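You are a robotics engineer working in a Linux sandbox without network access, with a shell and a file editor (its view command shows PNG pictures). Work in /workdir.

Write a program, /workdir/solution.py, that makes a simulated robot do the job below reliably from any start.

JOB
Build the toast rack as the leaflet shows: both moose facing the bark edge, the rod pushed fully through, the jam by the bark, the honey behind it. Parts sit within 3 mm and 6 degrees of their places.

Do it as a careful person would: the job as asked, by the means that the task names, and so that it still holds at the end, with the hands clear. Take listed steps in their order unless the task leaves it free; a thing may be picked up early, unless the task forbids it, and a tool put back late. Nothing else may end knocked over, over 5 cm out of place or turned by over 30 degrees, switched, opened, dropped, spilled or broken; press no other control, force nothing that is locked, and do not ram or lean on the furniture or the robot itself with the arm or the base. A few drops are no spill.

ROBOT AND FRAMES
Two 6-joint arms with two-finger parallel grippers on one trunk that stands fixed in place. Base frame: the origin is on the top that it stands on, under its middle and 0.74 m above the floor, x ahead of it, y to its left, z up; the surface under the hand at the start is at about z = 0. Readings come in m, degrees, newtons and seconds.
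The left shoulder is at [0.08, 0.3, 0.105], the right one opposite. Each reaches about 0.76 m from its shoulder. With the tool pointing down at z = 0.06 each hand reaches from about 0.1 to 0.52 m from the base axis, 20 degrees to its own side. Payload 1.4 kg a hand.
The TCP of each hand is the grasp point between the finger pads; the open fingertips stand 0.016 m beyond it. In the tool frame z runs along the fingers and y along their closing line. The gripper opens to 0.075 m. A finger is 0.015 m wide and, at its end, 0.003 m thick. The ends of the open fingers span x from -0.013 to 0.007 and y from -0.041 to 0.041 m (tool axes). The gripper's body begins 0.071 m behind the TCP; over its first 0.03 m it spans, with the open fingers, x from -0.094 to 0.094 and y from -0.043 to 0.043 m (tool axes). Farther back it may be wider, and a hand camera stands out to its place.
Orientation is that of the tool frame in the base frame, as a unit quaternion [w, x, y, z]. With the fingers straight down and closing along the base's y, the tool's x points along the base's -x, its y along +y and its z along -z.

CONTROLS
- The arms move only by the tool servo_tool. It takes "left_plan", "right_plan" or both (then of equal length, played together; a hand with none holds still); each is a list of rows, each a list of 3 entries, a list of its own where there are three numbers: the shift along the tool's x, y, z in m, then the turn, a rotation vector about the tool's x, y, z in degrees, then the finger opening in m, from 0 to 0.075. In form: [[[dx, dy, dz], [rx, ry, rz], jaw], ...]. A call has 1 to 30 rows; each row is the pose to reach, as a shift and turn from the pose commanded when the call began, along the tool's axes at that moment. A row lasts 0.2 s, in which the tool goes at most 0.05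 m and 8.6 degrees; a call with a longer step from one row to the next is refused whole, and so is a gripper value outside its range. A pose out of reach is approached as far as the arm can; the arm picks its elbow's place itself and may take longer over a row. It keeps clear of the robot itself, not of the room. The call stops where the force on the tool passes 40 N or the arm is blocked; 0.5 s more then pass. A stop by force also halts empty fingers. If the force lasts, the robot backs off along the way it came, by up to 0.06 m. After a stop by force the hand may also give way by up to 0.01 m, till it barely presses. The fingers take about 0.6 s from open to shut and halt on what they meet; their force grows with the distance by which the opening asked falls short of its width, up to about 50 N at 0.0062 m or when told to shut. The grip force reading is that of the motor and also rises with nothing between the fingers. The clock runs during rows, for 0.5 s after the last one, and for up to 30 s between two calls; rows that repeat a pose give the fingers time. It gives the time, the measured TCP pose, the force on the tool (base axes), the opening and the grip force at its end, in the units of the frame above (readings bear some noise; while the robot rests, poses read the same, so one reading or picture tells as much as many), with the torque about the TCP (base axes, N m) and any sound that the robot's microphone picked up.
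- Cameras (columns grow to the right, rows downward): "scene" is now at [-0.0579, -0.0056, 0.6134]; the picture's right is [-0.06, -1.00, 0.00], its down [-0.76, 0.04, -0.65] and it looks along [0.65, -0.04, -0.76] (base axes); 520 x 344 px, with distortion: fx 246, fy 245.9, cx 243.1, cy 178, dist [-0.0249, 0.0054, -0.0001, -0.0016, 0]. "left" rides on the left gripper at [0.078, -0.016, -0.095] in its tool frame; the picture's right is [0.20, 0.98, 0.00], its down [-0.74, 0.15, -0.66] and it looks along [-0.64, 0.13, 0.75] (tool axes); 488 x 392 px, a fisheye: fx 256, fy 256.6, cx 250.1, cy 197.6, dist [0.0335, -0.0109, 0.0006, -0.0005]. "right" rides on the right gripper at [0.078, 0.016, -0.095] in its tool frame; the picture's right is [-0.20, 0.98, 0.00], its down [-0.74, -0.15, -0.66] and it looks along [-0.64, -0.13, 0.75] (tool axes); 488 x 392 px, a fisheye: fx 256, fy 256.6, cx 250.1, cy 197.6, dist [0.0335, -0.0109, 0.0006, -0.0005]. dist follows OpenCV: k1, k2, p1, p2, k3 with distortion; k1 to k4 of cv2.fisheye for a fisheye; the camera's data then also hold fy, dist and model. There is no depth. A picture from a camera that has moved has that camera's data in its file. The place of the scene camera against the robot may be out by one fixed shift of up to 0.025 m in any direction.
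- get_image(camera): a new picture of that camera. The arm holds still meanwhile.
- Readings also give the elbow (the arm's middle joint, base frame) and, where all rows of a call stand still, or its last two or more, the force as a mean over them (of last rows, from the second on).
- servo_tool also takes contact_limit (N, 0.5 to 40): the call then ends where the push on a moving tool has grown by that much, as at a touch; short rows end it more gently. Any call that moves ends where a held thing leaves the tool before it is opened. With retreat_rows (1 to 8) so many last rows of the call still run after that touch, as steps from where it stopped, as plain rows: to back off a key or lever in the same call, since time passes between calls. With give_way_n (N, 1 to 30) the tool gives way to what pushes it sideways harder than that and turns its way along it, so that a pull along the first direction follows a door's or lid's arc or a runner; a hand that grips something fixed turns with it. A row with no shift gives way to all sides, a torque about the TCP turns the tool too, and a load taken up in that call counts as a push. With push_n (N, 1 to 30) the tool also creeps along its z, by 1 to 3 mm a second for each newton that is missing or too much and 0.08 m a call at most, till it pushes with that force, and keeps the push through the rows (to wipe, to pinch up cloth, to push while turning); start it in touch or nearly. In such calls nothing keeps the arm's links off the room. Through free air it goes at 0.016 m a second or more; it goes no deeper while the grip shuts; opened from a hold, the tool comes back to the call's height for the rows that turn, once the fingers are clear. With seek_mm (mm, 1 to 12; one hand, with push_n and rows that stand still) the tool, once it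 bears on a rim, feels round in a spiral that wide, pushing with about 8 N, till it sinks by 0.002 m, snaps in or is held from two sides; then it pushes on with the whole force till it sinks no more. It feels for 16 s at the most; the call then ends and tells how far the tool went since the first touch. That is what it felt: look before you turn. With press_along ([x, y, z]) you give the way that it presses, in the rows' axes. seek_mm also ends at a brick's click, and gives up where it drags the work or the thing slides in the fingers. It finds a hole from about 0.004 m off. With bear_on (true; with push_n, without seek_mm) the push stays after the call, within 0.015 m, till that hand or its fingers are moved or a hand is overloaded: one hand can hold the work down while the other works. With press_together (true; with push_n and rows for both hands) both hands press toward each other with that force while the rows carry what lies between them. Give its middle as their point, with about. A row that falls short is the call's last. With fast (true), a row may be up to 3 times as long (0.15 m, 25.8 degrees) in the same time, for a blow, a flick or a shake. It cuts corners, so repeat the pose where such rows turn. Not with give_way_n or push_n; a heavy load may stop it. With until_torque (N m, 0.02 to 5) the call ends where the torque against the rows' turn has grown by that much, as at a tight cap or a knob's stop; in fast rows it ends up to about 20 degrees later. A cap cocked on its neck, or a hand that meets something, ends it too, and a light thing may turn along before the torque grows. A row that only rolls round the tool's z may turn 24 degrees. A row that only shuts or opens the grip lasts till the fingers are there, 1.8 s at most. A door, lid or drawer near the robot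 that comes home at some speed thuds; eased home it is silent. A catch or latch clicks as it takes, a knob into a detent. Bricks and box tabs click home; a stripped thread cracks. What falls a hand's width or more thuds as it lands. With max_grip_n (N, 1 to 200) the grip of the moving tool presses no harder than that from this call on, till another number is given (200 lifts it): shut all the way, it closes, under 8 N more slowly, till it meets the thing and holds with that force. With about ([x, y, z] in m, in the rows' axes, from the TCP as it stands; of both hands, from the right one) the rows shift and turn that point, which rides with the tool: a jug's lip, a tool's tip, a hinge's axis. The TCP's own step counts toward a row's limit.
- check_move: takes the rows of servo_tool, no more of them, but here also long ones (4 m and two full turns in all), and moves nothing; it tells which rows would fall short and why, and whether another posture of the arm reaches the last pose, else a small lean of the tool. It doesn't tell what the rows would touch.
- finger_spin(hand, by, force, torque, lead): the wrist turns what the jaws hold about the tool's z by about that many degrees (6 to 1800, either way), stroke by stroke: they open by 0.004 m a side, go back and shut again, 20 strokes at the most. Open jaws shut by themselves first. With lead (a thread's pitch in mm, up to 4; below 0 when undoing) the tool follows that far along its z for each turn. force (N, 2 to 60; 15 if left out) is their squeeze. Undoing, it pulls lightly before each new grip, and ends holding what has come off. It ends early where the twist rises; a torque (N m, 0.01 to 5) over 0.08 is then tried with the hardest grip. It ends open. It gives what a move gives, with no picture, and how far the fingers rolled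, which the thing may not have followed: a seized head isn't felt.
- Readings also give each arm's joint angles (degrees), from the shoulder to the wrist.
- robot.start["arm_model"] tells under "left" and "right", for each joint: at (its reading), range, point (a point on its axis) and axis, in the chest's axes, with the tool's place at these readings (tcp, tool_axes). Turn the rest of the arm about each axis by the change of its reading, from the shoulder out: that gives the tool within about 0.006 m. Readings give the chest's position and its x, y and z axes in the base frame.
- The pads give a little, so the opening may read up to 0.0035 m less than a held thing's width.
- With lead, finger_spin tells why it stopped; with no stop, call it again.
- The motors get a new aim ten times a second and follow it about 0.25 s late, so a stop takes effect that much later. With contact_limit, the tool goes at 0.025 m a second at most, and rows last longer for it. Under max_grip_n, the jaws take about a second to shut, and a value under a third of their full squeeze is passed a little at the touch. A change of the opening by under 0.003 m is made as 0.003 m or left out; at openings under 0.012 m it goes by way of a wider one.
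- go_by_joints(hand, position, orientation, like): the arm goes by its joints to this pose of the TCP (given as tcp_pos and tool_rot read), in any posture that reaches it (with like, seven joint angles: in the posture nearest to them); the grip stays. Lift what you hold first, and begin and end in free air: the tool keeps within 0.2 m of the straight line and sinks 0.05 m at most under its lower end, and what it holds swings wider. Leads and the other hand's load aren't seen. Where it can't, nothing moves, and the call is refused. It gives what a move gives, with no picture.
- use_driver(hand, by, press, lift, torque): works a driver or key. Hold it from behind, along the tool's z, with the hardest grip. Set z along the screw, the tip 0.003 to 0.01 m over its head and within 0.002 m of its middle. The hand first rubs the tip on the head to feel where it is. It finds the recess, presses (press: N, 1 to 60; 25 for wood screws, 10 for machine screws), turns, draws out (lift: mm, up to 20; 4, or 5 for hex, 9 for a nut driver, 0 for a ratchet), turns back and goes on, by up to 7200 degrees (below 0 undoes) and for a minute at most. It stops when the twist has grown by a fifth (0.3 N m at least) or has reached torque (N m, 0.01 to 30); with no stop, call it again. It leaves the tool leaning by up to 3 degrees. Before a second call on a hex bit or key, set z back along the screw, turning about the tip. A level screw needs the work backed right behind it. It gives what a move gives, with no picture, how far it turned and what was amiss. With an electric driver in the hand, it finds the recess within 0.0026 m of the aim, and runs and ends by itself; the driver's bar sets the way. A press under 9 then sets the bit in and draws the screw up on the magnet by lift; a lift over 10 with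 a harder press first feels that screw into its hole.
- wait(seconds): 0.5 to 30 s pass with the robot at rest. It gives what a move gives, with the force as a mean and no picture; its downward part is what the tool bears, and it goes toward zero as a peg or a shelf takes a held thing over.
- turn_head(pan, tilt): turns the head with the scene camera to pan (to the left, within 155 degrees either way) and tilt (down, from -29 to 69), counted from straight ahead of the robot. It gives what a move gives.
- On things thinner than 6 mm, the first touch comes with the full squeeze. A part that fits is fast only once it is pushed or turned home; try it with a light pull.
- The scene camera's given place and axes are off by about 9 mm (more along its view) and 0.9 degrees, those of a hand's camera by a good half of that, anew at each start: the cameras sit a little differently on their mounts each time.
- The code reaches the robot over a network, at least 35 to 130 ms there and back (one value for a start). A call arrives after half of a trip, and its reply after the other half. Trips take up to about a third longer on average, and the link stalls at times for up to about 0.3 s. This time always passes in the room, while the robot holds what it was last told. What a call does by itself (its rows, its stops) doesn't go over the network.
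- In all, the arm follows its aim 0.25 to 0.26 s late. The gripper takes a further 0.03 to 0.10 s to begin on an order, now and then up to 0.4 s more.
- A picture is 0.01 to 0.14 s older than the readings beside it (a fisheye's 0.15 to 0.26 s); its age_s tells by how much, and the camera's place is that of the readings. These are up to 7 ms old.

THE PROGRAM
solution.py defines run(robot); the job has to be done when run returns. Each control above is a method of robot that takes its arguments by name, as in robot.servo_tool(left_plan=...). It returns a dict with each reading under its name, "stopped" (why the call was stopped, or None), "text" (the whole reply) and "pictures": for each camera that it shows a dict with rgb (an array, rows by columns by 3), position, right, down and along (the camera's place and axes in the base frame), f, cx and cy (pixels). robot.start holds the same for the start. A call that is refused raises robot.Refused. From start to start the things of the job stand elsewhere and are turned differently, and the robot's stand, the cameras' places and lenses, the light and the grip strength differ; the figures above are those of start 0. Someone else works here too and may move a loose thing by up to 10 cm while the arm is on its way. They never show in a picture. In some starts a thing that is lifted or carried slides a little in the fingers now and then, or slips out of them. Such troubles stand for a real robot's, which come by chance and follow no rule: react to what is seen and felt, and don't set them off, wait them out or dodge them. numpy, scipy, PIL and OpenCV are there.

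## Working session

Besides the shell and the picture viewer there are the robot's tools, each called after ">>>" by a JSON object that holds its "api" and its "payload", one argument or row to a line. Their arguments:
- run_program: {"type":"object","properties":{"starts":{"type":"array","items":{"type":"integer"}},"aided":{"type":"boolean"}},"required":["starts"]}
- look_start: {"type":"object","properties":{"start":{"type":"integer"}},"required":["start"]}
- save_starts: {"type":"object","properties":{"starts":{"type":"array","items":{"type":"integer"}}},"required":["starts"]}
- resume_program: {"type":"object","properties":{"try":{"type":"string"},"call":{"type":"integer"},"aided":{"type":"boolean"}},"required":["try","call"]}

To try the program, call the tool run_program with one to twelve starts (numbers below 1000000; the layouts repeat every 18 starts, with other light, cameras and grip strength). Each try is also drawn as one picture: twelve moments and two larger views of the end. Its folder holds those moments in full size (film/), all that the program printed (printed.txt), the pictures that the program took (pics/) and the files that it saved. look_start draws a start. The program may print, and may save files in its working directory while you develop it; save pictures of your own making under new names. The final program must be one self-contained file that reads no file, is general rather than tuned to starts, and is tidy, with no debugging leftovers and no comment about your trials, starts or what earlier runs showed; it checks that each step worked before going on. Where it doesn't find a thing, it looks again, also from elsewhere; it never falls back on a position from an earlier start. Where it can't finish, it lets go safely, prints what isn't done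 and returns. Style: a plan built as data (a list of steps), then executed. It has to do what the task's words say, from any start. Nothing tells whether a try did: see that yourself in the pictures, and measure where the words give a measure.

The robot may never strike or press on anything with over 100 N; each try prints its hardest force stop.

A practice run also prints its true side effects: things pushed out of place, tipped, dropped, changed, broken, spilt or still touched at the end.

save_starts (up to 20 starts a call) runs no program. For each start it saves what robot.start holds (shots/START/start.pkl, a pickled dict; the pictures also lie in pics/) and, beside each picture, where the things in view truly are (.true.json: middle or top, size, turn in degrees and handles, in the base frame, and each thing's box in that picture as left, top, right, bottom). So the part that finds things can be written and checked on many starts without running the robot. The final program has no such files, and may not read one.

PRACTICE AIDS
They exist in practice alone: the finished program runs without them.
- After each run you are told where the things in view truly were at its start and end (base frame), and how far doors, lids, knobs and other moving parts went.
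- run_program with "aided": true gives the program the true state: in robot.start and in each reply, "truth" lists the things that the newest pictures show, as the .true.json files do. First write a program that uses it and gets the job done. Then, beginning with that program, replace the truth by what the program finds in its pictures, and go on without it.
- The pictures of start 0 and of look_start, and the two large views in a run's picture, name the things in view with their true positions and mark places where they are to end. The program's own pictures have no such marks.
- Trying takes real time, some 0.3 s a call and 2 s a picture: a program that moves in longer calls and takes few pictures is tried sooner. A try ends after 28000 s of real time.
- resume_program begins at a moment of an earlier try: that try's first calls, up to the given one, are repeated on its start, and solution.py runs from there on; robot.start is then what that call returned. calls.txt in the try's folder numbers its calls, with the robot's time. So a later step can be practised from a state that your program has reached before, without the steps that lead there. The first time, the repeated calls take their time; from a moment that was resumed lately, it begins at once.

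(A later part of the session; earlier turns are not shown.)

```bash
cd /workdir && cat src/f_move.py
```

```text
# ---------------------------------------------------------------- moving

def hand_balls(hand, gap):
    """Centres and radii of balls that stand for a hand; the fingers are points on their surface."""
    elbow, knee, tip, pad, heel, far = FINGER
    lines = [[FINGER_ROOT[1], elbow, knee, tip, (-9, 2.6, 15), (-26, 7.4, -12), (-50, 24.5, -53), FINGER_ROOT[3]],
             [FINGER_ROOT[0], (7, 1, -12), pad, heel, far, FINGER_ROOT[2]],
             [(-1, 2.6, 15), (-4, 7.4, -12), (-12, 24.5, -53)], [(-15, 7.4, -12), (-31, 24.5, -53)]]
    finger = np.concatenate([[tip, pad, heel]] + [along(line, 7.0, closed=False)[0] for line in lines]) + (0, gap / 2, 0)
    balls = [(*point * (1, side, 1), 0) for point in finger for side in (1, -1)]
    balls += [(x, y, -85, 19) for x in (-7, -31, -55, -79) for y in (-36, -12, 12, 36)]
    balls += [(-44, 0, z, 32) for z in (-120, -145, -170)]
    side = 1 if hand == "right" else -1
    balls += [(96, 19 * side, -116, 25)] + [(x, 0.15 * (x + 44) * side, -127, 9) for x in (0, 20, 40, 60)]
    return np.array(balls)


def arm_balls(arm, joints):
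    """Balls for the forearm and wrist, and balls for the upper arm and its foot."""
    links = arm.links(joints)
    foot, shoulder, elbow, wrist, knuckle = (link[..., :3, 3] for link in links[:5])

    def chain(a, b, count, radius):
        centres = np.moveaxis(np.linspace(a, b, count), 0, -2)
        return np.concatenate([centres, np.full(centres.shape[:-1] + (1,), radius)], -1)
    return (np.concatenate([chain(elbow, wrist, 8, 38), chain(wrist, knuckle, 3, 42)], -2),
            np.concatenate([chain(foot, shoulder, 4, 48), chain(shoulder, elbow, 8, 38)], -2))


def other_hand(hand):
    return HANDS[1 - HANDS.index(hand)]


def coarse(balls):
    """All true balls and the fingertips, but only some of the other points."""
    radii = balls[..., 3].reshape(-1, balls.shape[-2])[0]
    return balls[..., (radii > 0) | (np.arange(len(radii)) % 9 == 0) | (np.arange(len(radii)) < 2), :]


def gap_between(balls, others):
    lengths = norm(balls[..., :, None, :3] - others[..., None, :, :3], axis=-1)
    return (lengths - balls[..., :, None, 3] - others[..., None, :, 3]).min((-1, -2))


class Motion:
    """Moves the hands to true poses, around what is believed to stand on the table."""

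    HEAD_POST = np.array([(-20 - z / 15, 0, z, 45) for z in range(0, 600, 40)])

    def __init__(self, robot):
        self.robot = robot
        self.arms = {hand: Arm(robot.start, hand) for hand in HANDS}
        self.belief = Belief(self.arms)
        self.asked = {hand: OPEN for hand in HANDS}
        self.held = {hand: None for hand in HANDS}
        self.parked = {hand: False for hand in HANDS}
        self.gap, self.mount, self.last_seen, self.stroke = {}, {}, {}, []
        self.missing, self.fence = {"block", *PACKING, *JARS}, None
        self.rng = np.random.default_rng(0)
        self.read(robot.start)
        for hand in HANDS:
            self.mount[hand] = inv(self.arms[hand].pose(self.belief.joints[hand])) @ camera_pose(robot.start["pictures"][hand])
            self.belief.put(hand + " camera", hand, self.mount[hand], spread((3.5, 3.5, 6), 0.4))

    @property
    def floor(self):
        """The height that the hands stay above while the places of some things are not known."""
        heights = [170 if name not in PARTS else PARTS[name].corners[:, 2].max() + 50 if PARTS[name] in LINE_UP else 90 for name in self.missing]
        return max(heights, default=0.0)

    def lose(self, name):
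        self.missing.add(name)
        self.last_seen[name] = self.belief.middle(name)
        self.belief.forget(name)

    def read(self, reply):
        self.reply, self.joints, self.moved = reply, {}, True
        for hand in HANDS:
            pose = frame(Rotation.from_quat(np.roll(reply[hand + "_tool_rot"], -1)).as_matrix(),
                         np.array(reply[hand + "_tcp_pos"]) * 1000)
            self.joints[hand], self.gap[hand] = self.arms[hand].joints(pose), reply[hand + "_finger_gap"] * 1000
        self.present()
        for hand, name in self.held.items():
            if name and self.gap[hand] < 2.5:
                self.held[hand] = None
                if self.belief.things[name].parent == hand:
                    self.lose(name)
                raise Trouble(f"the {name} slipped out of the {hand} hand")

    def present(self):
        """Brings the belief back to the newest readings."""
        for hand in HANDS:
            self.belief.note_joints(hand, self.joints[hand])

    def picture(self, hand):
        data = self.robot.get_image(camera=hand)["pictures"][hand]
        self.joints[hand] = self.arms[hand].joints(camera_pose(data) @ inv(self.mount[hand]))
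        self.present()
        return Picture(data, hand, self.joints, self.gap)

    def leeway(self, hand, joints):
        """Degrees that the motors have left at true joint angles."""
        return self.arms[hand].leeway(joints - self.belief.joint_error(hand, joints))

    def short_of_fence(self, points):
        """How far points are before a fence that leans back like the leaflet, and comes nearer where other work stands."""
        if self.fence is None:
            return np.inf
        x = self.fence[0] - np.clip(self.fence[1] - points[..., 1] - 340, 0, 120)
        return (x + points[..., 2] * 0.6 - points[..., 0]) * 0.85

    def clearance(self, hand, joints, gap=None, but=(), stances=None, floor=0.0, berth=10.0):
        """Least distance of arm, hand and load from all else at each of the joint angles; stances are the other arm's."""
        arm, held, other = self.arms[hand], self.held[hand], other_hand(hand)
        local = hand_balls(hand, self.gap[hand] if gap is None else gap)
        if held and held not in but:
            load = self.belief.things[held]
            local = np.r_[local, np.insert(apply(load.local, load.shape.cloud), 3, 0, 1)]
        centres = apply(arm.pose(joints), local[:, :3])
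        tool = np.concatenate([centres, np.broadcast_to(local[:, 3:], centres.shape[:-1] + (1,))], -1)
        fore, upper = arm_balls(arm, joints)
        balls = np.concatenate([tool, fore], -2)
        room = np.minimum(balls[..., 2] - floor, self.short_of_fence(balls)) - balls[..., 3]
        for _, shape, back in self.belief.solids(but=[held, *but]):
            points = apply(back, balls[..., :3])
            near = (np.abs(points - shape.middle) - np.ptp(shape.corners, axis=0) / 2).max(-1) < balls[..., 3] + 30
            room[near] = np.minimum(room[near], shape.distance(points[near]) - balls[near, 3])
        fixed, theirs = self.HEAD_POST, coarse(hand_balls(other, self.gap[other]))
        for stance in [self.belief.true_joints(other), *self.stroke] if stances is None else stances:
            placed = np.c_[apply(self.arms[other].pose(stance), theirs[:, :3]), theirs[:, 3]]
            fixed = np.concatenate([placed, *arm_balls(self.arms[other], stance), fixed])
        return np.minimum.reduce([room.min(-1), gap_between(coarse(balls), fixed) - berth, gap_between(coarse(tool), upper),
                                  np.full(len(room), 30.0)])

    def travelled(self, hand, joints):
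        """Millimetres that the hand sweeps from each of the joint angles to the next."""
        return norm(np.diff(apply(self.arms[hand].pose(joints), [(0, 0, 60), (100, 0, -120), (-90, 0, -90)]), axis=0), axis=-1).max(-1)

    def route(self, hand, goal, berth):
        """Joint angles from here to the goal that keep clear of everything, and the berth more of the other arm; or None."""
        arm, ends = self.arms[hand], np.array([self.belief.true_joints(hand), goal])
        places, rooms = arm.pose(ends)[:, :3, 3], {floor: self.clearance(hand, ends, floor=floor, berth=berth) for floor in (0.0, self.floor)}

        def clear(joints):
            away = norm(arm.pose(joints)[:, None, :3, 3] - places, axis=-1)
            return np.all([self.clearance(hand, joints, floor=floor, berth=berth) >= np.minimum((room + 0.25 * away).min(1), 16) - 1.5
                           for floor, room in rooms.items()], 0)

        def leg(a, b):
            return np.linspace(a, b, int(self.travelled(hand, np.linspace(a, b, 5)).sum() / 9) + 2)

        if clear(leg(*ends)).all():
            return leg(*ends)
        for width in (1.0, 1.5, 2.0):
            nodes = [ends[0] + (ends[1] - ends[0]) * self.rng.random((150, 1))
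                     + width * self.rng.normal((0, -10, -3, -12, 0, 0), (8, 9, 10, 14, 12, 15), (150, 6))]
            for pose in arm.pose(ends):
                sideways = self.rng.normal(0, 45, (50, 3)) + (0, 0, 45)
                sideways -= np.outer(sideways @ pose[:3, 1], pose[:3, 1])
                nodes.append(arm.joints(frame(origin=sideways) @ pose @ turn("y", self.rng.normal(0, 10 * width, 50))))
            nodes = np.concatenate(nodes)
            nodes = nodes[self.leeway(hand, nodes) > 2]
            nodes = np.r_[ends, nodes[clear(nodes)]]
            costs = norm((nodes[:, None] - nodes) * (1.5, 1.5, 1.2, 0.8, 0.6, 0.4), axis=-1) ** 1.3 + 25
            legs = {}
            while len(legs) < 120:
                _, before = dijkstra(costs, indices=1, return_predecessors=True)
                order = [0]
                while order[-1] > 1 or len(order) == 1:
                    order.append(before[order[-1]])
                if order[-1] < 0:
                    break
                for pair in zip(order, order[1:]):
                    if pair not in legs:
                        legs[pair] = leg(*nodes[list(pair)])
                        if not clear(legs[pair]).all():
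                            costs[pair] = costs[pair[::-1]] = np.inf
                            break
                else:
                    return np.concatenate([ends[:1]] + [legs[pair][1:] for pair in zip(order, order[1:])])
        return None

    def follow(self, hand, joints, **options):
        """Plays true joint angles, one to a row; tells whether all of them were played."""
        arm, self.parked[hand] = self.arms[hand], False
        read = joints - self.belief.joint_error(hand, joints - self.belief.joint_error(hand, joints))
        poses, last = arm.pose(read), arm.pose(self.joints[hand])
        for first in range(0, len(poses), 30):
            twists = to_twist(inv(last) @ poses[first:first + 30])
            rows = [[list(twist[:3] / 1000), list(np.degrees(twist[3:])), self.asked[hand] / 1000] for twist in twists]
            self.read(self.robot.servo_tool(**{hand + "_plan": rows}, **options))
            last = poses[first:first + 30][-1]
            if self.reply["stopped"] or any("out of reach" in key for key in self.reply):
                return False
        return True

    def paced(self, hand, joints, speeds):
        """Spreads rows along a path for the given speeds in millimetres a second, easing in and out."""
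        lengths = self.travelled(hand, joints)
        turns = np.degrees(norm(to_twist(inv(self.arms[hand].pose(joints[:-1])) @ self.arms[hand].pose(joints[1:]))[:, 3:], axis=1))
        clock = np.r_[0, np.cumsum(np.maximum(lengths / (0.2 * speeds), turns / 7) + 1e-6)]
        count = int(clock[-1]) + 1
        ticks = np.r_[0.4, np.arange(1, count), count - 0.3, count] * clock[-1] / count
        return np.stack([np.interp(ticks, clock, column) for column in joints.T], -1)

    def slide(self, hand, *goals, speed=60.0, **options):
        """Goes straight from pose to pose."""
        arm, poses = self.arms[hand], [self.belief.pose(hand)]
        for goal in goals:
            start, twist = poses[-1], to_twist(inv(poses[-1]) @ goal)
            poses += list(start @ from_twist(np.linspace(0, 1, int(norm(twist / spread(8, 4))) + 2)[1:, None] * twist))
        joints = arm.joints(np.array(poses))
        if self.leeway(hand, joints[-1]) < -10:
            raise NoWay(f"the {hand} arm cannot reach that far")
        return self.follow(hand, self.paced(hand, joints, speed), **options)

    def travel(self, hand, goal, gap=None):
        """Goes to a pose by a clear route, slowly where things are near; the fingers narrow before it or widen after it."""
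        target = self.arms[hand].joints(goal)
        if gap is not None and gap < self.asked[hand]:
            self.set_gap(hand, gap)
        for berth in (60, 20, 90) if self.leeway(hand, target) > 0 else ():
            joints = self.route(hand, target, berth)
            if joints is None:
                continue
            speeds = np.clip(self.clearance(hand, joints[1:]) * 7, 50, 150 if self.held[hand] else 210)
            if self.follow(hand, self.paced(hand, joints, speeds)):
                if gap is not None and gap > self.asked[hand]:
                    self.set_gap(hand, gap)
                return
            if self.reply["stopped"]:
                raise Trouble(f"the {hand} hand met something on its way")
        raise NoWay(f"the {hand} hand found no clear way")

    def seek(self, hand, way, width):
        """Presses along a direction and feels round until what is held sinks in."""
        still = [[[0, 0, 0], [0, 0, 0], self.asked[hand] / 1000]] * 2
        press_along = list(way @ self.belief.pose(hand)[:3, :3])
        self.read(self.robot.servo_tool(**{hand + "_plan": still}, push_n=6, seek_mm=width, press_along=press_along))

    def set_gap(self, hand, gap, **options):
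        self.asked[hand] = gap
        self.read(self.robot.servo_tool(**{hand + "_plan": [[[0, 0, 0], [0, 0, 0], gap / 1000]] * 2}, **options))
```

```bash
cd /workdir && cat src/g_look.py
```

```text
# ---------------------------------------------------------------- looking

def yaw_of(pose):
    return np.degrees(np.arctan2(pose[1, 0], pose[0, 0]))


class Looker(Motion):
    """Chooses viewpoints and takes pictures."""

    def __init__(self, robot):
        super().__init__(robot)
        self.album = deque(maxlen=20)

    def rest(self):
        """Lets the arms settle after a move."""
        if self.moved:
            self.read(self.robot.wait(seconds=0.5))
            self.moved = False

    def snap(self, hand, *names, least=0.5):
        """Takes a picture from where the hand is; gives those of the named things that fit in it."""
        self.rest()
        if not self.missing:
            self.album.clear()
        self.album.append(self.picture(hand))
        return [name for name in names if self.belief.observe(self.album[-1], name, least)]

    def landmarks(self):
        """The block and what stands in its holes or in those of a board."""
        return [name for name, thing in self.belief.things.items() if name not in self.missing
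                and (name == "block" or thing.parent in ("block", *PACKING) and thing.shape is not ROD)]

    def look(self, hand, *names):
        """Refreshes the places of the named things and of all that stands near; gives those of the named that were seen."""
        eye = self.belief.pose(hand + " camera")[:3, 3]
        near = [name for name in self.landmarks() if name not in names and norm(self.belief.pose(name)[:3, 3] - eye) < 300]
        seen = self.snap(hand, *names)
        for name in near:
            self.belief.observe(self.album[-1], name, 0.75)
        return seen

    def view(self, hand, target, distance=(170, 380), slant=(10, 55), heading=(-180, 180), unlike=()):
        """Takes the camera to where it sees a point in the free part of its picture, unlike the given pictures."""
        arm, count = self.arms[hand], 5000
        self.make_way(hand)
        mount = self.belief.things[hand + " camera"].local
        draw = lambda limits: self.rng.uniform(*limits, count)
        headings, lengths = draw(heading), draw(distance)
        sights = shift(*target) @ turn("z", headings) @ turn("y", -draw(slant)) @ turn("z", draw((-40, 40))) @ DOWN
        cameras = sights @ shift(z=-lengths) @ turn("z", 90) @ turn("x", -draw((12, 28))) @ turn("y", draw((-15, 15)))
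        tools = cameras @ inv(mount)
        joints = arm.joints(tools)
        usable = (arm.leeway(joints) > 7) & (np.minimum(tools[:, 2, 3], cameras[:, 2, 3] - 20) > self.floor + 37)
        cameras, joints, lengths = cameras[usable], joints[usable], lengths[usable]
        sight_lines = target + unit(cameras[:, None, :3, 3] - target) * np.arange(45, 160, 5)[:, None]
        costs = lengths / 100 + norm(joints - self.belief.true_joints(hand), axis=1) / 150
        costs += 2 * np.clip(1 - self.belief.distance(sight_lines).min(1) / 15, 0, 1)
        for picture in unlike:
            if picture.hand == hand:
                apart = norm(cameras[:, :3, 3] - (arm.pose(picture.joints[hand]) @ mount)[:3, 3], axis=1)
                costs += 3 * np.exp(-apart / 70) + 3 * np.exp(-norm(joints - picture.joints[hand], axis=1) / 35)
        order = np.argsort(costs)
        groups = (order[k:k + 40] for k in range(0, len(order), 40))
        roomy = (k for group in groups for k in group[self.clearance(hand, joints[group], floor=self.floor, berth=55) > 20][:2])
        for k in islice(roomy, 4):
            with suppress(NoWay):
                self.travel(hand, arm.pose(joints[k]))
                return True
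        return False

    def views(self, hand, target, count, pictures=None, **limits):
        """Goes to one new view of a place after another; what is taken at each is added to the pictures."""
        pictures = [] if pictures is None else pictures
        for _ in range(count):
            if self.view(hand, target, unlike=pictures, **limits):
                yield
                pictures.append(self.album[-1])

    def close_views(self, target, count, **limits):
        """Pictures of a place from several sides, each tied to the block and the panels that it shows."""
        hand, pictures = self.free_hand(target), []
        for _ in self.views(hand, target, count, pictures, **limits):
            self.snap(hand, *self.landmarks(), least=0.75)
        return pictures

    def free_hand(self, point):
        return min(HANDS, key=lambda hand: (bool(self.held[hand]), norm(self.arms[hand].base - point)))

    def rise(self, hand):
        """Lifts a hand straight up above all that may stand on the table."""
        pose = self.belief.pose(hand)
        swing = turn("z", -self.joints[hand][0])
        for lean in (20, 25, 30, 35, 40):
            goal = frame((swing @ turn("y", -lean) @ inv(swing) @ pose)[:3, :3], (*pose[:2, 3], 215))
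            if self.leeway(hand, self.arms[hand].joints(goal)) > 6:
                break
        self.slide(hand, goal, speed=150)

    def stand_by(self, hand):
        """Takes a hand to its own side, high above the parts."""
        side = 1 if hand == "left" else -1
        self.travel(hand, shift(*self.arms[hand].base) @ turn("z", 18 * side) @ shift(230, 0, 235) @ turn("y", -25) @ DOWN)
        self.parked[hand] = True

    def make_way(self, hand):
        """Takes the other hand out of the way unless it holds something."""
        other = other_hand(hand)
        if not self.parked[other] and not self.held[other]:
            self.stand_by(other)


# ---------------------------------------------------------------- finding

class Finder(Looker):
    """Finds the things of the job, at first and again whenever one is not where it was."""

    def __init__(self, robot):
        super().__init__(robot)
        self.calibrated, self.surveyed = set(), set()

    def pose_at(self, place):
        return self.belief.pose(place.parent) @ place.local

    def offset(self, name, place):
        """The twist from a place to a thing."""
        return to_twist(inv(self.pose_at(place)) @ self.belief.pose(name))

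    def prepare(self):
        """Learns how the cameras sit, and the errors of each arm from its views of the block."""
        for hand in HANDS:
            if hand not in self.calibrated:
                self.rise(hand)
        for hand in HANDS:
            if hand not in self.calibrated:
                self.calibrate_camera(hand)
                self.calibrated.add(hand)
        for hand in HANDS:
            if hand not in self.surveyed:
                self.find_block(hand, moved=False)
                self.surveyed.add(hand)
                self.missing.discard("block")

    def find_parts(self):
        for name in ("block", *PACKING, *PARTS):
            if name in PARTS and self.fence is None:
                self.find_leaflet()
            if name in self.missing:
                self.locate(name)

    def locate(self, name):
        """Makes sure of a thing and tells whether it was where believed; if not, finds it and what it stood on anew."""
        self.missing.add(name)
        for hand in HANDS:
            if self.held[hand] and not self.parked[hand]:
                self.stand_by(hand)
        there = name in self.belief.things and self.confirm(name)
        if not there:
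            parent = name in self.belief.things and self.belief.things[name].parent
            if not parent or self.locate(parent) or not self.confirm(name):
                if name == "block":
                    self.find_block(self.free_hand(self.belief.middle(name)), moved=True)
                elif name in PACKING:
                    self.find_board(name)
                else:
                    self.find_loose(name)
        self.missing.discard(name)
        return there

    def confirm(self, name):
        """Tells whether a thing, or for a board anything on it, shows where it is believed to be."""
        target = self.belief.middle(name)
        hand, names = self.free_hand(target), [name, *self.belief.children(name) * (name in PACKING)]
        return any(self.snap(hand, *names, least=0.65) for _ in self.views(hand, target, 3))

    def calibrate_camera(self, hand):
        """Learns how the camera sits on the hand from the fingers, seen against the wall."""
        fits = 0
        for lean, gap in ((55, OPEN), (55, 30), (40, OPEN), (65, 50), (25, OPEN)):
            self.asked[hand] = gap
            self.travel(hand, shift(*self.arms[hand].base) @ shift(300, 0, 290) @ turn("y", -lean - 15) @ DOWN)
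            fits += len(self.snap(hand, hand, least=0.7))
            if fits == 2:
                return
        raise Trouble(f"the {hand} camera does not see its fingers")

    def find_block(self, hand, moved):
        """Finds the block with one hand and fits it in several views; unless it has moved, any shift is the arm's error."""
        belief, side, pictures = self.belief, 1 if hand == "left" else -1, []
        for attempt, y in enumerate((100, 0, 200, -120, 50, 150)):
            known = "block" in belief.things
            centre = belief.pose("block")[:3, 3] if known else np.array([310, y * side, BLOCK_HEIGHT])
            if not self.view(hand, centre, distance=(260, 400), unlike=pictures):
                continue
            self.snap(hand)
            pictures.append(self.album[-1])
            anew = moved or not known or attempt > 1
            yaws = np.arange(-45, 46, 3) if attempt < 4 else np.arange(-180, 180, 3)
            if known and not anew:
                yaws = yaw_of(belief.pose("block")) + np.arange(-12, 13, 3)
            attitudes = [shift(z=BLOCK_HEIGHT + rise) @ turn("z", yaw) for yaw in yaws for rise in (-18, -9, 0, 9, 18)]
            for _, guess in sweep(belief, pictures[-1:], [(BLOCK, np.eye(4))], attitudes, centre, (130, 210) if anew else 75)[:5]:
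                trial = belief.copy()
                if anew:
                    trial.put("block", None, shift(z=BLOCK_HEIGHT - guess[2, 3]) @ guess, spread((60, 60, 0.3), (0.1, 0.1, 20)), BLOCK)
                if trial.observe(pictures[-1], "block", 0.7, guess):
                    belief.adopt(trial)
                    for _ in self.views(hand, belief.pose("block")[:3, 3], 4, pictures, distance=(200, 400), slant=(5, 55)):
                        self.snap(hand)
                    self.settle_block(pictures[-4:], (0, PITCH, -PITCH) if anew else (0,))
                    return
        raise Trouble(f"the {hand} camera did not find the block")

    def settle_block(self, pictures, steps):
        """Fits the block and what stands in it at several steps along its row of slots, which look alike, and keeps the best."""
        trials = []
        for step in steps:
            trial = self.belief.copy()
            trial.things["block"].local = trial.things["block"].local @ shift(y=step)
            trial.loosen("block", spread((0.5, 1, 0), (0, 0, 0.3)))
            names = ["block", *trial.children("block")]
            trials.append((sum(trial.observe(picture, name, 0.65) for picture in pictures for name in names), trial))
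        self.belief.adopt(max(trials, key=lambda entry: entry[0])[1])
        self.present()

    def find_board(self, name):
        """Finds a parts board by what stands on it; the moose board usually lies to the left of the block."""
        belief, side, packing = self.belief, 1 if name == "moose board" else -1, PACKING[name]
        if name in belief.things:
            packing = {part: (PARTS[part], belief.things[part].local) for part in belief.children(name)}
        parts = list(packing.values()) or [(BOARD, np.eye(4))]
        for offset in (280, 330, 220, -280):
            centre = belief.pose("block")[:3, 3] + (30, offset * side, 10)
            hand, pictures = self.free_hand(centre), []
            for _ in self.views(hand, centre, 3, pictures, distance=(250, 360), slant=(35, 62), heading=(-45, 45)):
                self.snap(hand, "block", least=0.65)
            attitudes = [turn("z", yaw) for yaw in np.arange(-30, 31, 2.5)]
            for _, guess in sweep(belief, pictures, parts, attitudes, centre - (40, 0, 0), (110, 120))[:2]:
                trial = belief.copy()
                trial.put(name, None, guess, spread((5, 5, 0.3), (0.1, 0.1, 2.5)), BOARD)
                for part, (shape, local) in packing.items():
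                    trial.put(part, name, local, spread(2, 1) if shape is ROD else spread((0.4, 0.4, 0.3), (0.7, 0.2, 0.6)), shape)
                seen = {part for picture in pictures for part in packing or [name] if trial.observe(picture, part)}
                if len(seen) >= max(len(packing) - 1, 1):
                    belief.adopt(trial)
                    self.present()
                    self.missing |= packing.keys() - seen
                    return
        raise Trouble(f"the {name} was not found")

    def find_leaflet(self):
        """Finds the leaflet in the pictures at hand; if it is not in them, the hands stay short of the boards' far edge."""
        belief, pictures = self.belief, list(self.album)[-12::2]
        self.fence = belief.pose("moose board")[0, 3] + 150, belief.pose("block")[1, 3]
        attitudes = [turn("z", yaw) for yaw in np.arange(-10, 11, 2.5)]
        for _, guess in sweep(belief, pictures, [(LEAFLET, np.eye(4))], attitudes, belief.pose("block")[:3, 3] + (190, -25, 0), 90)[:2]:
            trial = belief.copy()
            trial.put("leaflet", None, guess, spread((6, 6, 0.5), (0.1, 0.3, 2.5)), LEAFLET)
            if sum(trial.observe(picture, "leaflet", 0.4) > 0 for picture in pictures) > 1:
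                belief.put("leaflet", None, trial.pose("leaflet"), spread(2, 0.5), LEAFLET)
                self.fence = belief.pose("leaflet")[:2, 3] + (60, 0)
                break
        self.present()

    def find_loose(self, name):
        """Looks for a part by its shape where it was, then by its colour: in the pictures at hand, there, and all around the block."""
        if name in self.belief.things:
            self.lose(name)
            if self.fit_loose(name, self.last_seen[name]):
                return
        middle, tried = self.belief.pose("block")[1, 3], []
        near = [self.last_seen[name] * (1, 1, 0)] * 3 if name in self.last_seen else [None]
        for place in near + [(x, middle + y, 0) for y in (280, 100, 420, -100, -280) for x in (230, 430)]:
            pictures = self.album if place is None else self.close_views(place, 2, distance=(250, 420))
            spots = [spot for spot in coloured_spots(self.belief, pictures, PARTS[name]) if -430 < spot[1] - middle < 560]
            spots.sort(key=lambda spot: (sum(norm(spot - other) < 30 for other in tried), place is not None and norm(spot - place) > 150))
            for spot in spots[:3]:
                tried.append(spot)
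                if self.fit_loose(name, spot):
                    return
        raise Trouble(f"the {name} was not found")

    def fit_loose(self, name, near):
        """Looks closely at a place and fits a part near it, whichever way it lies."""
        pictures = self.close_views(near, 3, distance=(200, 380))
        found = self.fit_best(name, pictures, (jar_guesses if name in JARS else flat_guesses)(self.belief, pictures, name, near))
        if found and name in JARS and lid_contrast(self.belief, pictures, name) < -0.1:
            self.belief.things[name].local = self.belief.things[name].local @ turn("x", 180)
        self.present()
        return found

    def fit_best(self, name, pictures, guesses):
        """Takes the guess that fits the pictures best, if one fits two of them well."""
        best = 0, None
        for place, sigma, bonus, about in guesses:
            trial = self.belief.copy()
            trial.put(name, *place, sigma, PARTS[name], about)
            shares = sorted(trial.observe(picture, name, 0.4) for picture in pictures)
            if len(shares) > 1 and shares[-2] > 0.52 and shares[-1] > 0.6:
                best = max(best, (np.mean(shares[-3:]) + bonus, trial), key=lambda entry: entry[0])
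        if best[1]:
            self.belief.adopt(best[1])
        self.present()
        return bool(best[1])
```

```bash
cd /workdir && cat src/h_hold.py
```

```text
# ---------------------------------------------------------------- taking and leaving

UP = np.array([0.0, 0.0, 1.0])
LIFT, SEATED = 22.0, 7.0

# How far a push may have shifted the block or a board.
JOLT = spread((1, 1, 0), (0, 0, 0.4))

# The tries at a slot or well: whether a tab leads with one corner, and how far across its slot it is moved.
TRIES = [(False, 0), (False, 0), (True, 0), (True, 0), (True, 0.9), (True, -0.9), (False, 0), (True, 1.8), (True, -1.8)]

# How a tab that has one corner in its slot is brought upright: the corner's depth, its way past the slot's end, and the tilt.
UPRIGHTING = [(4.5, 3, 10), (8.5, 3, 10), (10, 2.5, 5), (12, 1.5, 0), (TAB_DEPTH + 2, 0, 0)]

# A hand's pose in a thing's frame, the thing's width, the opening of the coming fingers, and the place that the grip leads to.
Grip = namedtuple("Grip", "hand pose width gap place", defaults=(None,))


def leaving_gap(width):
    return width + 7


def between_pads(gap):
    """Points that the shutting fingers pass."""
    return np.array([(x, y, z) for x, z in ((2, 13), (-6, 9), (4, 0), (-16, 0), (-8, -15), (-30, -15)) for y in np.arange(-gap / 2, gap / 2 + 1, 4)])


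class Handler(Finder):
    """Takes things up, passes them from hand to hand, sets them into their places and lets them go."""

    def __init__(self, robot):
        super().__init__(robot)
        self.grip, self.misgrips = None, deque(maxlen=6)

    def holder(self, name):
        return next((hand for hand in HANDS if self.held[hand] == name), None)

    def margins(self, hand, name, pose, grips, gap, sink=0.0):
        """How well each grip suits a thing at a pose, from 1 for roomy to 0 for not at all; the fingers may sink onto what is below."""
        arm, tools = self.arms[hand], pose @ grips @ shift(z=-sink)
        joints, balls = arm.joints(tools), hand_balls(hand, gap)
        margins = (np.minimum(self.leeway(hand, joints), self.leeway(hand, arm.joints(shift(z=LIFT) @ tools))) - 2.5) / 10
        usable = np.flatnonzero(margins > 0)
        for some in (usable[k:k + 300] for k in range(0, len(usable), 300)):
            own = PARTS[name].distance(apply(grips[some], balls[:, :3])) - balls[:, 3]
            room = np.minimum(self.clearance(hand, joints[some], gap, but=[name], stances=[]), own[:, balls[:, 3] > 0].min(1))
            free = (own.min(1) > 1) & (self.belief.distance(apply(tools[some], between_pads(gap)), [name]).min(1) > 0)
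            margins[some] = np.minimum(margins[some], np.where(free, (room - 1.5) / 6, 0))
        for tool in self.misgrips:
            margins *= 1 - 0.97 * np.exp(-norm(to_twist(inv(tool) @ tools) / spread(15, 25), axis=1) ** 4)
        return np.clip(margins, 0, 1) * (1 - np.abs(tools[:, 2, 1]) / 4 - (1 + tools[:, 2, 2]) / 10)

    def room_at(self, hand, pose):
        """Tells whether a hand has room to bring what it holds to a pose, and to let it go."""
        name = self.held[hand]
        return self.margins(hand, name, pose, inv(self.belief.things[name].local)[None], leaving_gap(self.grip.width))[0] > 0

    def way_out(self, hand, tool, gap=None, room=18.0):
        """The pose, up or back from a tight spot and if need be leaning, at which the hand has room to travel."""
        arm, lengths, best = self.arms[hand], np.arange(0, 130, 5.0), (-np.inf, tool)
        for way, lean in product((UP, unit(UP - tool[:3, 2]), -tool[:3, 2], unit(-tool[:3, 2] * (1, 1, 0.3))), (0, -0.2, 0.2)):
            tools = frame(origin=way * lengths[:, None]) @ tool @ turn("y", lean * lengths)
            joints = arm.joints(tools)
            count = np.cumprod(self.leeway(hand, joints) > 0.5).sum()
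            if count:
                rooms = self.clearance(hand, joints[:count], gap)
                least = np.minimum.accumulate(np.minimum(rooms, 7))
                merits = np.minimum(rooms, room) + least - lengths[:count] / 60 + way[2] - 15 * abs(lean)
                merits[least < min(rooms[0], 4) - 2.5] = -np.inf
                best = max(best, (merits.max(), tools[merits.argmax()]), key=lambda entry: entry[0])
        return best[1]

    def withdraw(self, hand):
        self.slide(hand, self.way_out(hand, self.belief.pose(hand)), speed=50)

    def expect(self, name):
        """Looks for a thing from elsewhere after it did not show, and gives the step up if it has moved."""
        if not self.locate(name):
            raise Trouble(f"the {name} was not where it had been")

    def off_grip(self, name, grip):
        """The twist from a grip on a thing to where its hand is."""
        return to_twist(inv(self.belief.pose(name) @ grip.pose) @ self.belief.pose(grip.hand))

    def reach(self, name, grip, insist):
        """Brings the open fingers around a thing by eye; if it insists on seeing the thing and does not, it backs off."""
        belief, hand, gap = self.belief, grip.hand, grip.gap
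        self.make_way(hand)
        self.travel(hand, self.way_out(hand, belief.pose(name) @ grip.pose, gap), gap)
        seen = self.look(hand, name)
        note("before", seen)
        for _ in range(3):
            if insist and not seen:
                self.withdraw(hand)
                return False
            self.slide(hand, belief.pose(name) @ grip.pose, speed=25, contact_limit=15)
            seen = self.look(hand, name)
            note("at", seen, self.off_grip(name, grip) * (1, 1, 1, 57.3, 57.3, 57.3))
            if (seen or not insist) and within(self.off_grip(name, grip), (3, 1.5, 3), 1.5):
                break
        return True

    def grasp(self, name, grip):
        """Shuts the fingers on a thing, which then rides on the hand; a grip that fails is avoided at the next try."""
        belief, hand = self.belief, grip.hand
        self.misgrips.append(belief.pose(name) @ grip.pose)
        if not self.reach(name, grip, insist=not self.holder(name)):
            self.expect(name)
            self.reach(name, grip, insist=False)
        if norm(self.off_grip(name, grip)[:3]) < 9:
            self.set_gap(hand, 0.0)
        note("shut", self.gap[hand])
        if not grip.width - 5 < self.gap[hand] < grip.width + 3:
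            self.set_gap(hand, grip.gap)
            self.missing |= {name} - set(self.held.values())
            raise Trouble(f"the fingers missed the {name}")
        self.misgrips.clear()
        tool = grip.pose @ from_twist(self.off_grip(name, grip) * (1, 0, 1, 0, 1, 0))
        belief.put(name, hand, inv(tool), spread((0.7, 0.25, 0.7), (0.3, 0.7, 0.3)), about=tool)
        self.held[hand], self.grip = name, grip

    def take(self, name, grip):
        """Grips a thing and lifts it out of its place."""
        axis, loose = self.belief.pose(name)[:3, 2], not self.belief.things[name].parent
        self.grasp(name, grip)
        self.slide(grip.hand, frame(origin=(axis if axis[2] > 0.9 else UP) * LIFT) @ self.belief.pose(grip.hand), speed=25)
        if loose:
            self.withdraw(grip.hand)

    def hand_over(self, name, meeting, grip):
        """Holds a thing out at the given pose of the tool, for the other hand to take."""
        giver = self.holder(name)
        self.make_way(giver)
        self.travel(giver, meeting)
        self.doubt_hold(giver, 3)
        self.look(giver, name)
        self.grasp(name, grip)
        self.release(giver)
        self.stand_by(giver)
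        self.check_hold(grip.hand)

    def release(self, hand):
        """Opens the fingers a little and draws the hand away."""
        self.held[hand] = None
        self.set_gap(hand, leaving_gap(self.gap[hand] + 0.8))
        self.withdraw(hand)

    def doubt_hold(self, hand, scale):
        """Allows that what a hand holds has slid or swung between the fingers."""
        name = self.held[hand]
        self.belief.loosen(name, scale * spread((1.0, 0.1, 1.0), (0.1, 1.5, 0.1)), inv(self.belief.things[name].local))

    def carrying(self, hand, pose):
        """The tool's pose when what it holds is at a pose."""
        return pose @ inv(self.belief.things[self.held[hand]].local)

    def come_over(self, hand, place):
        """Carries what is held to above a place, and looks at both; tells whether it saw what is held."""
        name = self.held[hand]
        for insist in (True, False):
            self.make_way(hand)
            self.travel(hand, self.way_out(hand, self.carrying(hand, self.pose_at(place) @ shift(z=LIFT))))
            self.doubt_hold(hand, 1)
            seen = self.look(hand, place.parent, name)
            note("way in", seen)
            if place.parent in seen or not insist:
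                return name in seen
            self.expect(place.parent)

    def insert(self, hand, place):
        """Lowers what is held into a slot or well, lets it go there, and makes sure that it stands."""
        belief, name = self.belief, self.held[hand]
        unsure = not self.come_over(hand, place)
        for attempt, (tilted, aside) in enumerate(TRIES):
            if unsure:
                self.check_hold(hand)
                self.come_over(hand, place)
            self.lower(hand, place, aside, corner=self.free_corner(hand, place, attempt) if tilted and name not in JARS else 0)
            if name in JARS and SEATED < self.offset(name, place)[2] < WELL_DEPTH + 3:
                self.seek(hand, -UP, 5)
            height = self.offset(name, place)[2]
            note("height", height)
            if height < SEATED:
                break
            self.slide(hand, shift(z=TAB_DEPTH + 10 - min(height, TAB_DEPTH)) @ belief.pose(hand), speed=25)
            belief.loosen(place.parent, JOLT / 2)
            unsure = attempt % 2 == 0 or height < TAB_DEPTH - 1
        else:
            self.grip = self.grip._replace(place=None)
            self.missing.add(place.parent)
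            raise Trouble(f"the {name} did not go in")
        belief.put(name, place.parent, place.local, spread((0.5, 0.5, 2), (1.5, 1, 0.7)))
        self.release(hand)
        seen = self.look(hand, name)
        note("placed", name, seen, self.offset(name, place) * (1, 1, 1, 57.3, 57.3, 57.3))
        if attempt or not seen or not self.stands(name, place):
            belief.put(name, place.parent, place.local, spread((0.5, 0.5, 2), (1.5, 1, 0.7)))
            self.locate(name)
        if not self.stands(name, place):
            raise Trouble(f"the {name} does not stand right")

    def stands(self, name, place):
        """Tells whether a thing is believed to be at a place, at any turn that looks the same."""
        if name not in self.belief.things or self.holder(name):
            return False
        offsets = to_twist(inv(self.pose_at(place) @ KINDS[PARTS[name]].turns) @ self.belief.pose(name))
        return within(offsets, 3, (5, 5, 5.5)).any()

    def hold_up(self, hand):
        """Raises what a hand holds above all that stands near."""
        self.withdraw(hand)
        pose = self.belief.pose(hand)
        steps = self.rng.uniform((-70, -70, 190 - pose[2, 3], -40), (70, 70, 250 - pose[2, 3], 40), (300, 4))
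        steps = steps[np.argsort(norm(steps * (1, 1, 0, 2), axis=1))]
        self.travel_to_first(hand, shift(*steps[:, :3].T) @ pose @ turn("y", steps[:, 3]))

    def travel_to_first(self, hand, tools):
        """Goes to the first of many poses that has room."""
        joints = self.arms[hand].joints(tools)
        roomy = (k for k in np.flatnonzero(self.leeway(hand, joints) > 7) if self.clearance(hand, joints[[k]])[0] > 20)
        for k in islice(roomy, 5):
            with suppress(NoWay):
                return self.travel(hand, tools[k])

    def check_hold(self, hand):
        """Holds a thing up for the other camera to see how it sits in the fingers, and gives the grip up if it no longer serves."""
        belief, name, other, pictures = self.belief, self.held[hand], other_hand(hand), []
        self.hold_up(hand)
        self.look(hand)
        across = belief.pose(hand)[:3, 1]
        x, y, _ = across * np.sign(across @ (belief.middle(name) - self.arms[other].base))
        heading = np.degrees(np.arctan2(y, x))
        for count in (2, 3):
            for _ in self.views(other, belief.middle(name), count, pictures, distance=(170, 320), slant=(45, 90), heading=(heading - 50, heading + 50)):
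                self.look(other)
            found = self.fit_best(name, pictures, held_guesses(belief, pictures, name))
            note("second opinion", found, to_twist(self.grip.pose @ belief.things[name].local) * (1, 1, 1, 57.3, 57.3, 57.3))
            if found:
                break
        self.make_way(hand)
        if self.grip.place and not within(self.off_grip(name, self.grip), 4, 4) and not self.room_at(hand, self.pose_at(self.grip.place)):
            self.grip = self.grip._replace(place=None)
            raise Trouble(f"the {name} has slid in the fingers")

    def put_down(self, hand, place=None):
        """Lowers what a hand holds onto the table, at a place or else turned any way on a free patch, and opens the fingers."""
        belief, name = self.belief, self.held[hand]
        lowest = lambda: apply(belief.pose(name), PARTS[name].corners)[:, 2].min()
        if place:
            self.make_way(hand)
            self.travel(hand, self.carrying(hand, shift(z=LIFT) @ self.pose_at(place)))
        else:
            x, y, yaw = self.rng.uniform((120, -280, -180), (420, 400, 180), (2000, 3)).T
            patches = shift(x, y + belief.pose("block")[1, 3], LIFT + 3 - lowest()) @ turn("z", yaw)
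            self.travel_to_first(hand, patches @ shift(*-belief.middle(name)[:2]) @ belief.pose(hand))
        self.slide(hand, shift(z=-lowest() - 2) @ belief.pose(hand), speed=25, contact_limit=8)
        belief.put(name, None, belief.pose(name), spread(3, 3))
        self.missing.add(name)
        self.release(hand)

    def free_corner(self, hand, place, attempt):
        """Which corner of a tab to lead with: each in turn, as far as there is room to tilt, and else none."""
        room = lambda corner: self.room_at(hand, self.pose_at(place) @ shift(z=10) @ turn("y", 10 * corner))
        return next((corner for corner in ((1, -1) if attempt % 2 else (-1, 1)) if room(corner)), 0)

    def lower(self, hand, place, aside, corner):
        """Lines a foot up over its hole and lowers it until it bears: straight, or one corner first and then upright."""
        belief, name = self.belief, self.held[hand]
        foot = shift(corner * TAB_WIDTH / 2, 0, PARTS[name].corners[:, 2].min())
        tolerance = spread((1.0, 1.0, 2.5), (2.5, 2.5, 20)) if name in JARS else spread((1.5 if corner else 0.6, 0.5, 2.5), (1.2, 1.0, 0.7))

        def aim(depth, outward=-4.5, tilt=10.0):
            return self.pose_at(place) @ shift(corner * outward, aside, TAB_DEPTH - depth) @ foot @ turn("y", corner * tilt)

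        tool = lambda *where: self.carrying(hand, aim(*where) @ inv(foot))
        miss = lambda depth: to_twist(inv(aim(depth)) @ belief.pose(name) @ foot)
        for _ in range(4):
            self.slide(hand, tool(-4), speed=40, contact_limit=20)
            self.look(hand, place.parent)
            note("hover", corner, aside, miss(-4) * (1, 1, 1, 57.3, 57.3, 57.3))
            if norm(miss(-4) / tolerance, np.inf) < 1:
                break
        if norm(miss(-4) / tolerance, np.inf) > 5:
            return
        self.slide(hand, tool(1), tool(4.5 if corner else TAB_DEPTH + 2), speed=12, contact_limit=8)
        note("down", -miss(0)[2], self.reply[hand + "_ft_force"])
        if corner and miss(0)[2] < -2:
            self.slide(hand, *(tool(*where) for where in UPRIGHTING), speed=15, contact_limit=14)
            note("upright", self.offset(name, place) * (1, 1, 1, 57.3, 57.3, 57.3), self.reply[hand + "_ft_force"])
        if 2.5 < self.offset(name, place)[2] < TAB_DEPTH - 3:
            self.slide(hand, tool(TAB_DEPTH + 2, 0, 0), speed=12, contact_limit=8)
            note("onward", self.offset(name, place) * (1, 1, 1, 57.3, 57.3, 57.3), self.reply[hand + "_ft_force"])
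```

```bash
cd /workdir && cat src/e_find.py
```

```text
# ---------------------------------------------------------------- searching

GRID = 3.0

# Where a part may be, the doubt about that in the axes of a pose in its frame, and a bonus for a likely place.
Guess = namedtuple("Guess", "place sigma bonus about", defaults=(0.0, np.eye(4)))


def sweep(belief, pictures, parts, attitudes, centre, extent):
    """Tries a group of shapes in each attitude all over a patch of the table; gives the best pose of each, best first."""
    margin = max(norm(apply(local, shape.corners), axis=1).max() for shape, local in parts) + 2 * GRID
    rim, half = int(margin / GRID), (np.broadcast_to(extent, 2) / GRID).astype(int)
    xs, ys = (centre[k] + GRID * np.arange(-half[k] - rim, half[k] + rim + 1) for k in (0, 1))
    floor = np.stack(np.meshgrid(xs, ys, [0.0], indexing="ij"), -1)[:, :, 0]
    scores = np.zeros((len(attitudes), *(2 * half + 1)), np.float32)
    rng = np.random.default_rng(0)
    for picture in pictures:
        camera = belief.camera(picture)
        back, eye = inv(camera), camera[:3, 3] - (*centre[:2], 0)
        ground, layers = apply(back, floor).astype(np.float32), {}
        logs = np.where(picture.clear[..., None], cv2.GaussianBlur(picture.logs, (0, 0), 0.8), np.nan)
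        maps = [logs @ mix for mix in TONES]

        def window(tone, cell):
            if (tone, cell[2]) not in layers:
                layers[tone, cell[2]] = sample(maps[tone], picture.project(ground + np.float32(back[:3, 2] * cell[2] * GRID)))
            return layers[tone, cell[2]][rim + cell[0]:, rim + cell[1]:][:scores.shape[1], :scores.shape[2]]

        for score, attitude in zip(scores, attitudes):
            for shape, local in parts:
                pose = attitude @ local
                outline = shape.outline(apply(inv(pose), [eye])[0])
                outline = subset(outline, rng.permutation(len(outline.points))[:max(35, 120 // len(parts))])
                inner, outer = (np.round(apply(pose, outline.points + outline.outward * depth) / GRID).astype(int)
                                for depth in (-GRID, GRID))
                for tone, a, b in zip(outline.tones, inner, outer):
                    score += np.fmin(np.fmax(window(tone, a) - window(tone, b), 0), 1) / len(inner) / len(parts)
    found = []
    for score, attitude in zip(scores, attitudes):
        i, j = np.unravel_index(score.argmax(), score.shape)
        found.append((score[i, j], shift(xs[rim + i], ys[rim + j]) @ attitude))
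    return sorted(found, key=lambda entry: -entry[0])


def likeness(belief, picture, shape, but=()):
    """At half size: how like a shape's colour the picture is where no known thing explains that, and how far known things are."""
    camera = belief.camera(picture)
    logs, clear = picture.logs[::2, ::2], picture.clear[::2, ::2] > 0
    rays = picture.rays(np.stack(np.indices(clear.shape)[::-1], -1) * 2.0) @ camera[:3, :3].T
    depths, alike = (column.reshape(clear.shape) for column in belief.sight(camera[:3, 3], rays.reshape(-1, 3), {shape.colour}, but))
    ground = camera[:3, 3] - rays * camera[2, 3] / np.minimum(rays[..., 2:], -1e-3)
    table = clear & (depths > 1000) & (np.abs(ground[..., 0] - 310) < 220) & (np.abs(ground[..., 1] - camera[1, 3]) < 450)
    tones = (logs - np.median(logs[table if table.sum() > 300 else clear], 0)) @ TONES.T
    like = tones[..., shape.colour] - (1.2 if isinstance(shape, Jar) else 0.75)
    if shape.colour != GREEN:
        like = np.minimum(like, 0.6 - tones[..., GREEN])
    return np.clip(like / 0.4, -1, 1).astype(np.float32) * (clear & ~alike), depths.astype(np.float32)


def coloured_spots(belief, pictures, shape):
    """Places on the table where a shape's colour shows, the largest first."""
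    spots = []
    for picture in pictures:
        like, camera = likeness(belief, picture, shape)[0], belief.camera(picture)
        _, _, stats, middles = cv2.connectedComponentsWithStats((cv2.blur(like, (2, 2)) > 0.2).astype(np.uint8))
        for area, middle in zip(stats[1:, cv2.CC_STAT_AREA] * 4, middles[1:] * 2):
            ray = camera[:3, :3] @ picture.rays(middle)
            length = (25 - camera[2, 3]) / min(ray[2], -0.01)
            if 0 < length < 650:
                spots.append((area * (length / picture.focal[0]) ** 2, camera[:3, 3] + ray * length))
    places = []
    for area, place in sorted(spots, key=lambda spot: -spot[0]):
        if area > 40 and 80 < place[0] < 560 and all(norm(place - other) > 35 for other in places):
            places.append(place)
    return places


def jar_guesses(belief, pictures, name, near):
    """Likely places of a jar that stands, leans or lies near a point."""
    standing = [shift(z=24.5 + z) for z in (0, 10, BLOCK_HEIGHT - WELL_DEPTH, BLOCK_HEIGHT)]
    leaning = [shift(z=z) @ turn("z", yaw) @ turn("x", 18) for yaw in range(0, 360, 30) for z in (30, 50)]
    lying = [shift(z=21.5 + z) @ turn("z", yaw) @ turn("x", 90) for yaw in range(0, 360, 15) for z in (0, 10, 30)]
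    for attitudes, degrees, bonus in ((standing, (1, 1), 0.04), (leaning, (5, 5), 0), (lying, (1.5, 6), 0)):
        for _, guess in sweep(belief, pictures, [(JARS[name], np.eye(4))], attitudes, near, 45)[:2]:
            yield Guess(Place(None, guess), spread(2.5, (*degrees, 0.1)), bonus)


def lid_contrast(belief, pictures, name):
    """How much more like a lid the believed top of a jar looks than its foot."""
    seam, pose, contrasts = JARS[name].seam, belief.pose(name), []
    bands = np.array([np.insert(RING * 21, 2, z, 1) for z in (20.5, -20.5)])
    for picture in pictures:
        camera = belief.camera(picture)
        ways, pixels = apply(pose, bands) - camera[:3, 3], picture.project(apply(inv(camera) @ pose, bands))
        depths = belief.sight(camera[:3, 3], unit(ways).reshape(-1, 3), set(), but=[name])[0].reshape(2, -1)
        facing = ((unit(ways) @ pose[:3, :2]) * RING).sum(-1) < -0.3
        shown = (facing & (depths > norm(ways, axis=-1)) & picture.within(picture.clear, pixels)).all(0)
        lid, foot = picture.tone(seam.tones[:len(RING)], pixels)
        contrasts += list((foot - lid)[shown] * seam.outward[0, 2])
    return np.median(contrasts or [0])


def pose_score(belief, pictures, name):
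    """A function that tells how well poses of a part cover its colour and follow its edges in the pictures."""
    shape, flat = PARTS[name], isinstance(PARTS[name], Prism)
    core = core_of(shape)
    rim, ways = (np.insert(column, 1, 0, 1) for column in along(shape.polygon, 9.0)) if flat else (core, core * 0 + (0, 0, 1))
    scenes = [(picture, belief.camera(picture), *likeness(belief, picture, shape, but=[name])) for picture in pictures]

    def score(poses, blur):
        total = np.zeros(len(poses))
        for picture, camera, like, depths in scenes:
            seen = (inv(camera) @ poses).astype(np.float32)
            across = seen[:, None, :3, 1] if flat else unit(seen[:, None, :3, 3])
            outward = np.cross(across, np.float32(ways) @ seen[:, :3, :3].swapaxes(1, 2)) * (3.5 if flat else 8)
            edge, middle = (apply(seen, points).astype(np.float32) for points in (rim, core))
            tone = np.where(picture.clear, cv2.GaussianBlur(picture.logs @ TONES[shape.colour], (0, 0), blur * 1.5), np.nan)
            inner, *outer = (sample(tone, picture.project(edge + outward * side)) for side in ((-1, 1) if flat else (0, -1, 1)))
            contrast = np.nan_to_num(np.clip(inner - np.max(outer, 0), -0.3, 0.8))
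            cover = sample(cv2.GaussianBlur(np.maximum(like, 0.4 * like), (0, 0), blur), picture.project(middle) / 2)
            shown = lambda points: sample(depths, picture.project(points) / 2) > norm(points, axis=-1) - 4
            facing = np.abs((unit(seen[:, :3, 3]) * seen[:, :3, 1 if flat else 2]).sum(1))
            weight = 0.85 * facing + 0.15 if flat else np.sqrt(np.maximum(1 - facing ** 2, 0))
            total += ((cover * shown(middle)).mean(1) / 4 + (contrast * shown(edge)).mean(1)) * weight / len(scenes)
        return total
    return score


def core_of(shape):
    """Points that fill the middle plane of a panel, or lie along the axis of a round part."""
    core = np.mgrid[-39:40:7, :1, -11:120:7].reshape(3, -1).T if isinstance(shape, Prism) else np.outer(np.arange(-21, 170, 5), (0, 0, 1))
    return core[shape.distance(core) < -1]


def climb(score, poses, shape, sigma, about):
    """Improves the best of many poses by ever smaller random steps about a point; gives the best that differ, with their scores."""
    rng, core = np.random.default_rng(0), core_of(shape)
    scores = np.concatenate([score(some, 2.5) for some in np.array_split(poses, len(poses) // 2000 + 1)])
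    for step, count in zip(np.geomspace(1, 0.08, 18), np.linspace(60, 12, 18).astype(int)):
        twists = rng.normal(size=(count, 24, 6)) * sigma * step * (np.arange(24) > 0)[:, None]
        trials = poses[np.argsort(-scores)[:count], None] @ about @ from_twist(twists.reshape(-1, 6)).reshape(count, 24, 4, 4) @ inv(about)
        scores = score(trials.reshape(-1, 4, 4), max(2.5 * step, 0.6)).reshape(count, -1)
        poses, scores = trials[np.arange(count), scores.argmax(1)], scores.max(1)
    found = []
    for k in np.argsort(-scores):
        if all(norm(apply(poses[k], core)[:, None] - apply(other, core), axis=-1).min(1).max() > 8 for _, other in found):
            found.append((scores[k], poses[k]))
    return found[:2]


def free_search(belief, suits, shape, near):
    """Poses of a panel or the rod near a point that score well and cut through nothing: lying, upright or any way."""
    rng, count = np.random.default_rng(0), 16000
    cells = np.moveaxis(np.mgrid[-200:200:4, -200:200:4, -20:160:4], 0, -1) + near * (1, 1, 0)
    room, core = belief.distance(cells), core_of(shape)
    centre, found = shift(*core.mean(0)), []

    def score(poses, blur):
        index = np.clip(np.round((apply(poses, core) - cells[0, 0, 0]) / 4).astype(int), 0, np.subtract(room.shape, 1))
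        return suits(poses, blur) + np.clip((room[tuple(np.moveaxis(index, -1, 0))] + 1) / 6, -1, 0).mean(1)

    for attitude, degrees, heights in ((turn("x", 90), 4, (3, 40)), (frame(belief.pose("block")[:3, :3]), 10, (30, 90)), (np.eye(4), 90, (10, 80))):
        places = near * (1, 1, 0) + rng.uniform((-45, -45, heights[0]), (45, 45, heights[1]), (count, 3))
        spins = turn("y", rng.uniform(0, 360, count)) @ turn("z", rng.choice((0, 180), count))
        poses = frame(origin=places) @ attitude @ from_twist(rng.normal(size=(count, 6)) * spread(0, degrees)) @ spins @ inv(centre)
        found += climb(score, poses, shape, spread(7, 12), centre)
    return sorted(found, key=lambda entry: -entry[0])[:4]


def flat_guesses(belief, pictures, name, near):
    """Likely places of a panel or the rod near a point: loose, or in a hole, where a panel may lean."""
    shape, suits = PARTS[name], pose_score(belief, pictures, name)
    found = free_search(belief, suits, shape, near)
    if shape is ROD:
        found += [(score, pose @ shift(z=ROD_LENGTH) @ turn("x", 180)) for score, pose in found]
        holes = [rod_at(depth) for depth in range(20, 175, 8)]
    else:
        holes = [Place(parent, hole @ turn("z", flip) @ turn("x", lean)) for flip in (0, 180) for lean in (0, -4, 4, -8, 8)
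                 for parent, row in (("block", SLOTS), *((board, SEATS) for board in PACKING)) for hole in row]
    for score, pose in found:
        yield Guess(Place(None, pose), spread(2.5, (3, 3, 0.1 if shape is ROD else 3)), (score - found[0][0]) / 2)
    poses = np.array([belief.pose(hole.parent) @ hole.local for hole in holes])
    scores = suits(poses, 1.0) * (norm((apply(poses, [shape.middle])[:, 0] - near)[:, :2], axis=1) < 90)
    for k in np.argsort(-scores)[:4]:
        if scores[k] > max(0.7 * found[0][0], 0):
            yield Guess(holes[k], spread((0.7, 0.7, 4), (1, 1, 0.5)) if shape is ROD else spread((0.7, 0.7, 1), (2, 1, 0.5)), 0.04)


def held_guesses(belief, pictures, name):
    """Likely places of a part in a hand: as it was, or slid and swung between the fingers."""
    shape, hand, local = PARTS[name], belief.things[name].parent, belief.things[name].local
    yield Guess(Place(hand, local), spread((4, 0.4, 4), (0.4, 6, 0.4)), 0.05, inv(local))
    others = turn("y", np.arange(-90, 91, 20)) @ local
    if name not in JARS:
        x, z, angle = np.random.default_rng(0).uniform((-90, -90, -150), (90, 90, 150), (40000, 3)).T
        others = shift(z=8) @ turn("y", angle) @ shift(x, 0, z - 8) @ local
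        others = belief.pose(hand) @ others[shape.distance(apply(inv(others), [(0, 0, 8)])[:, 0]) < 6]
        found = climb(pose_score(belief, pictures, name), others, shape, spread((4, 0, 4), (0, 7, 0)), frame(local[:3, :3].T, shape.middle))
        others = [inv(belief.pose(hand)) @ pose for _, pose in found]
    for other in others:
        yield Guess(Place(hand, other), spread((4, 0.4, 4), (0.4, 6, 0.4)), 0.0, inv(other))
```

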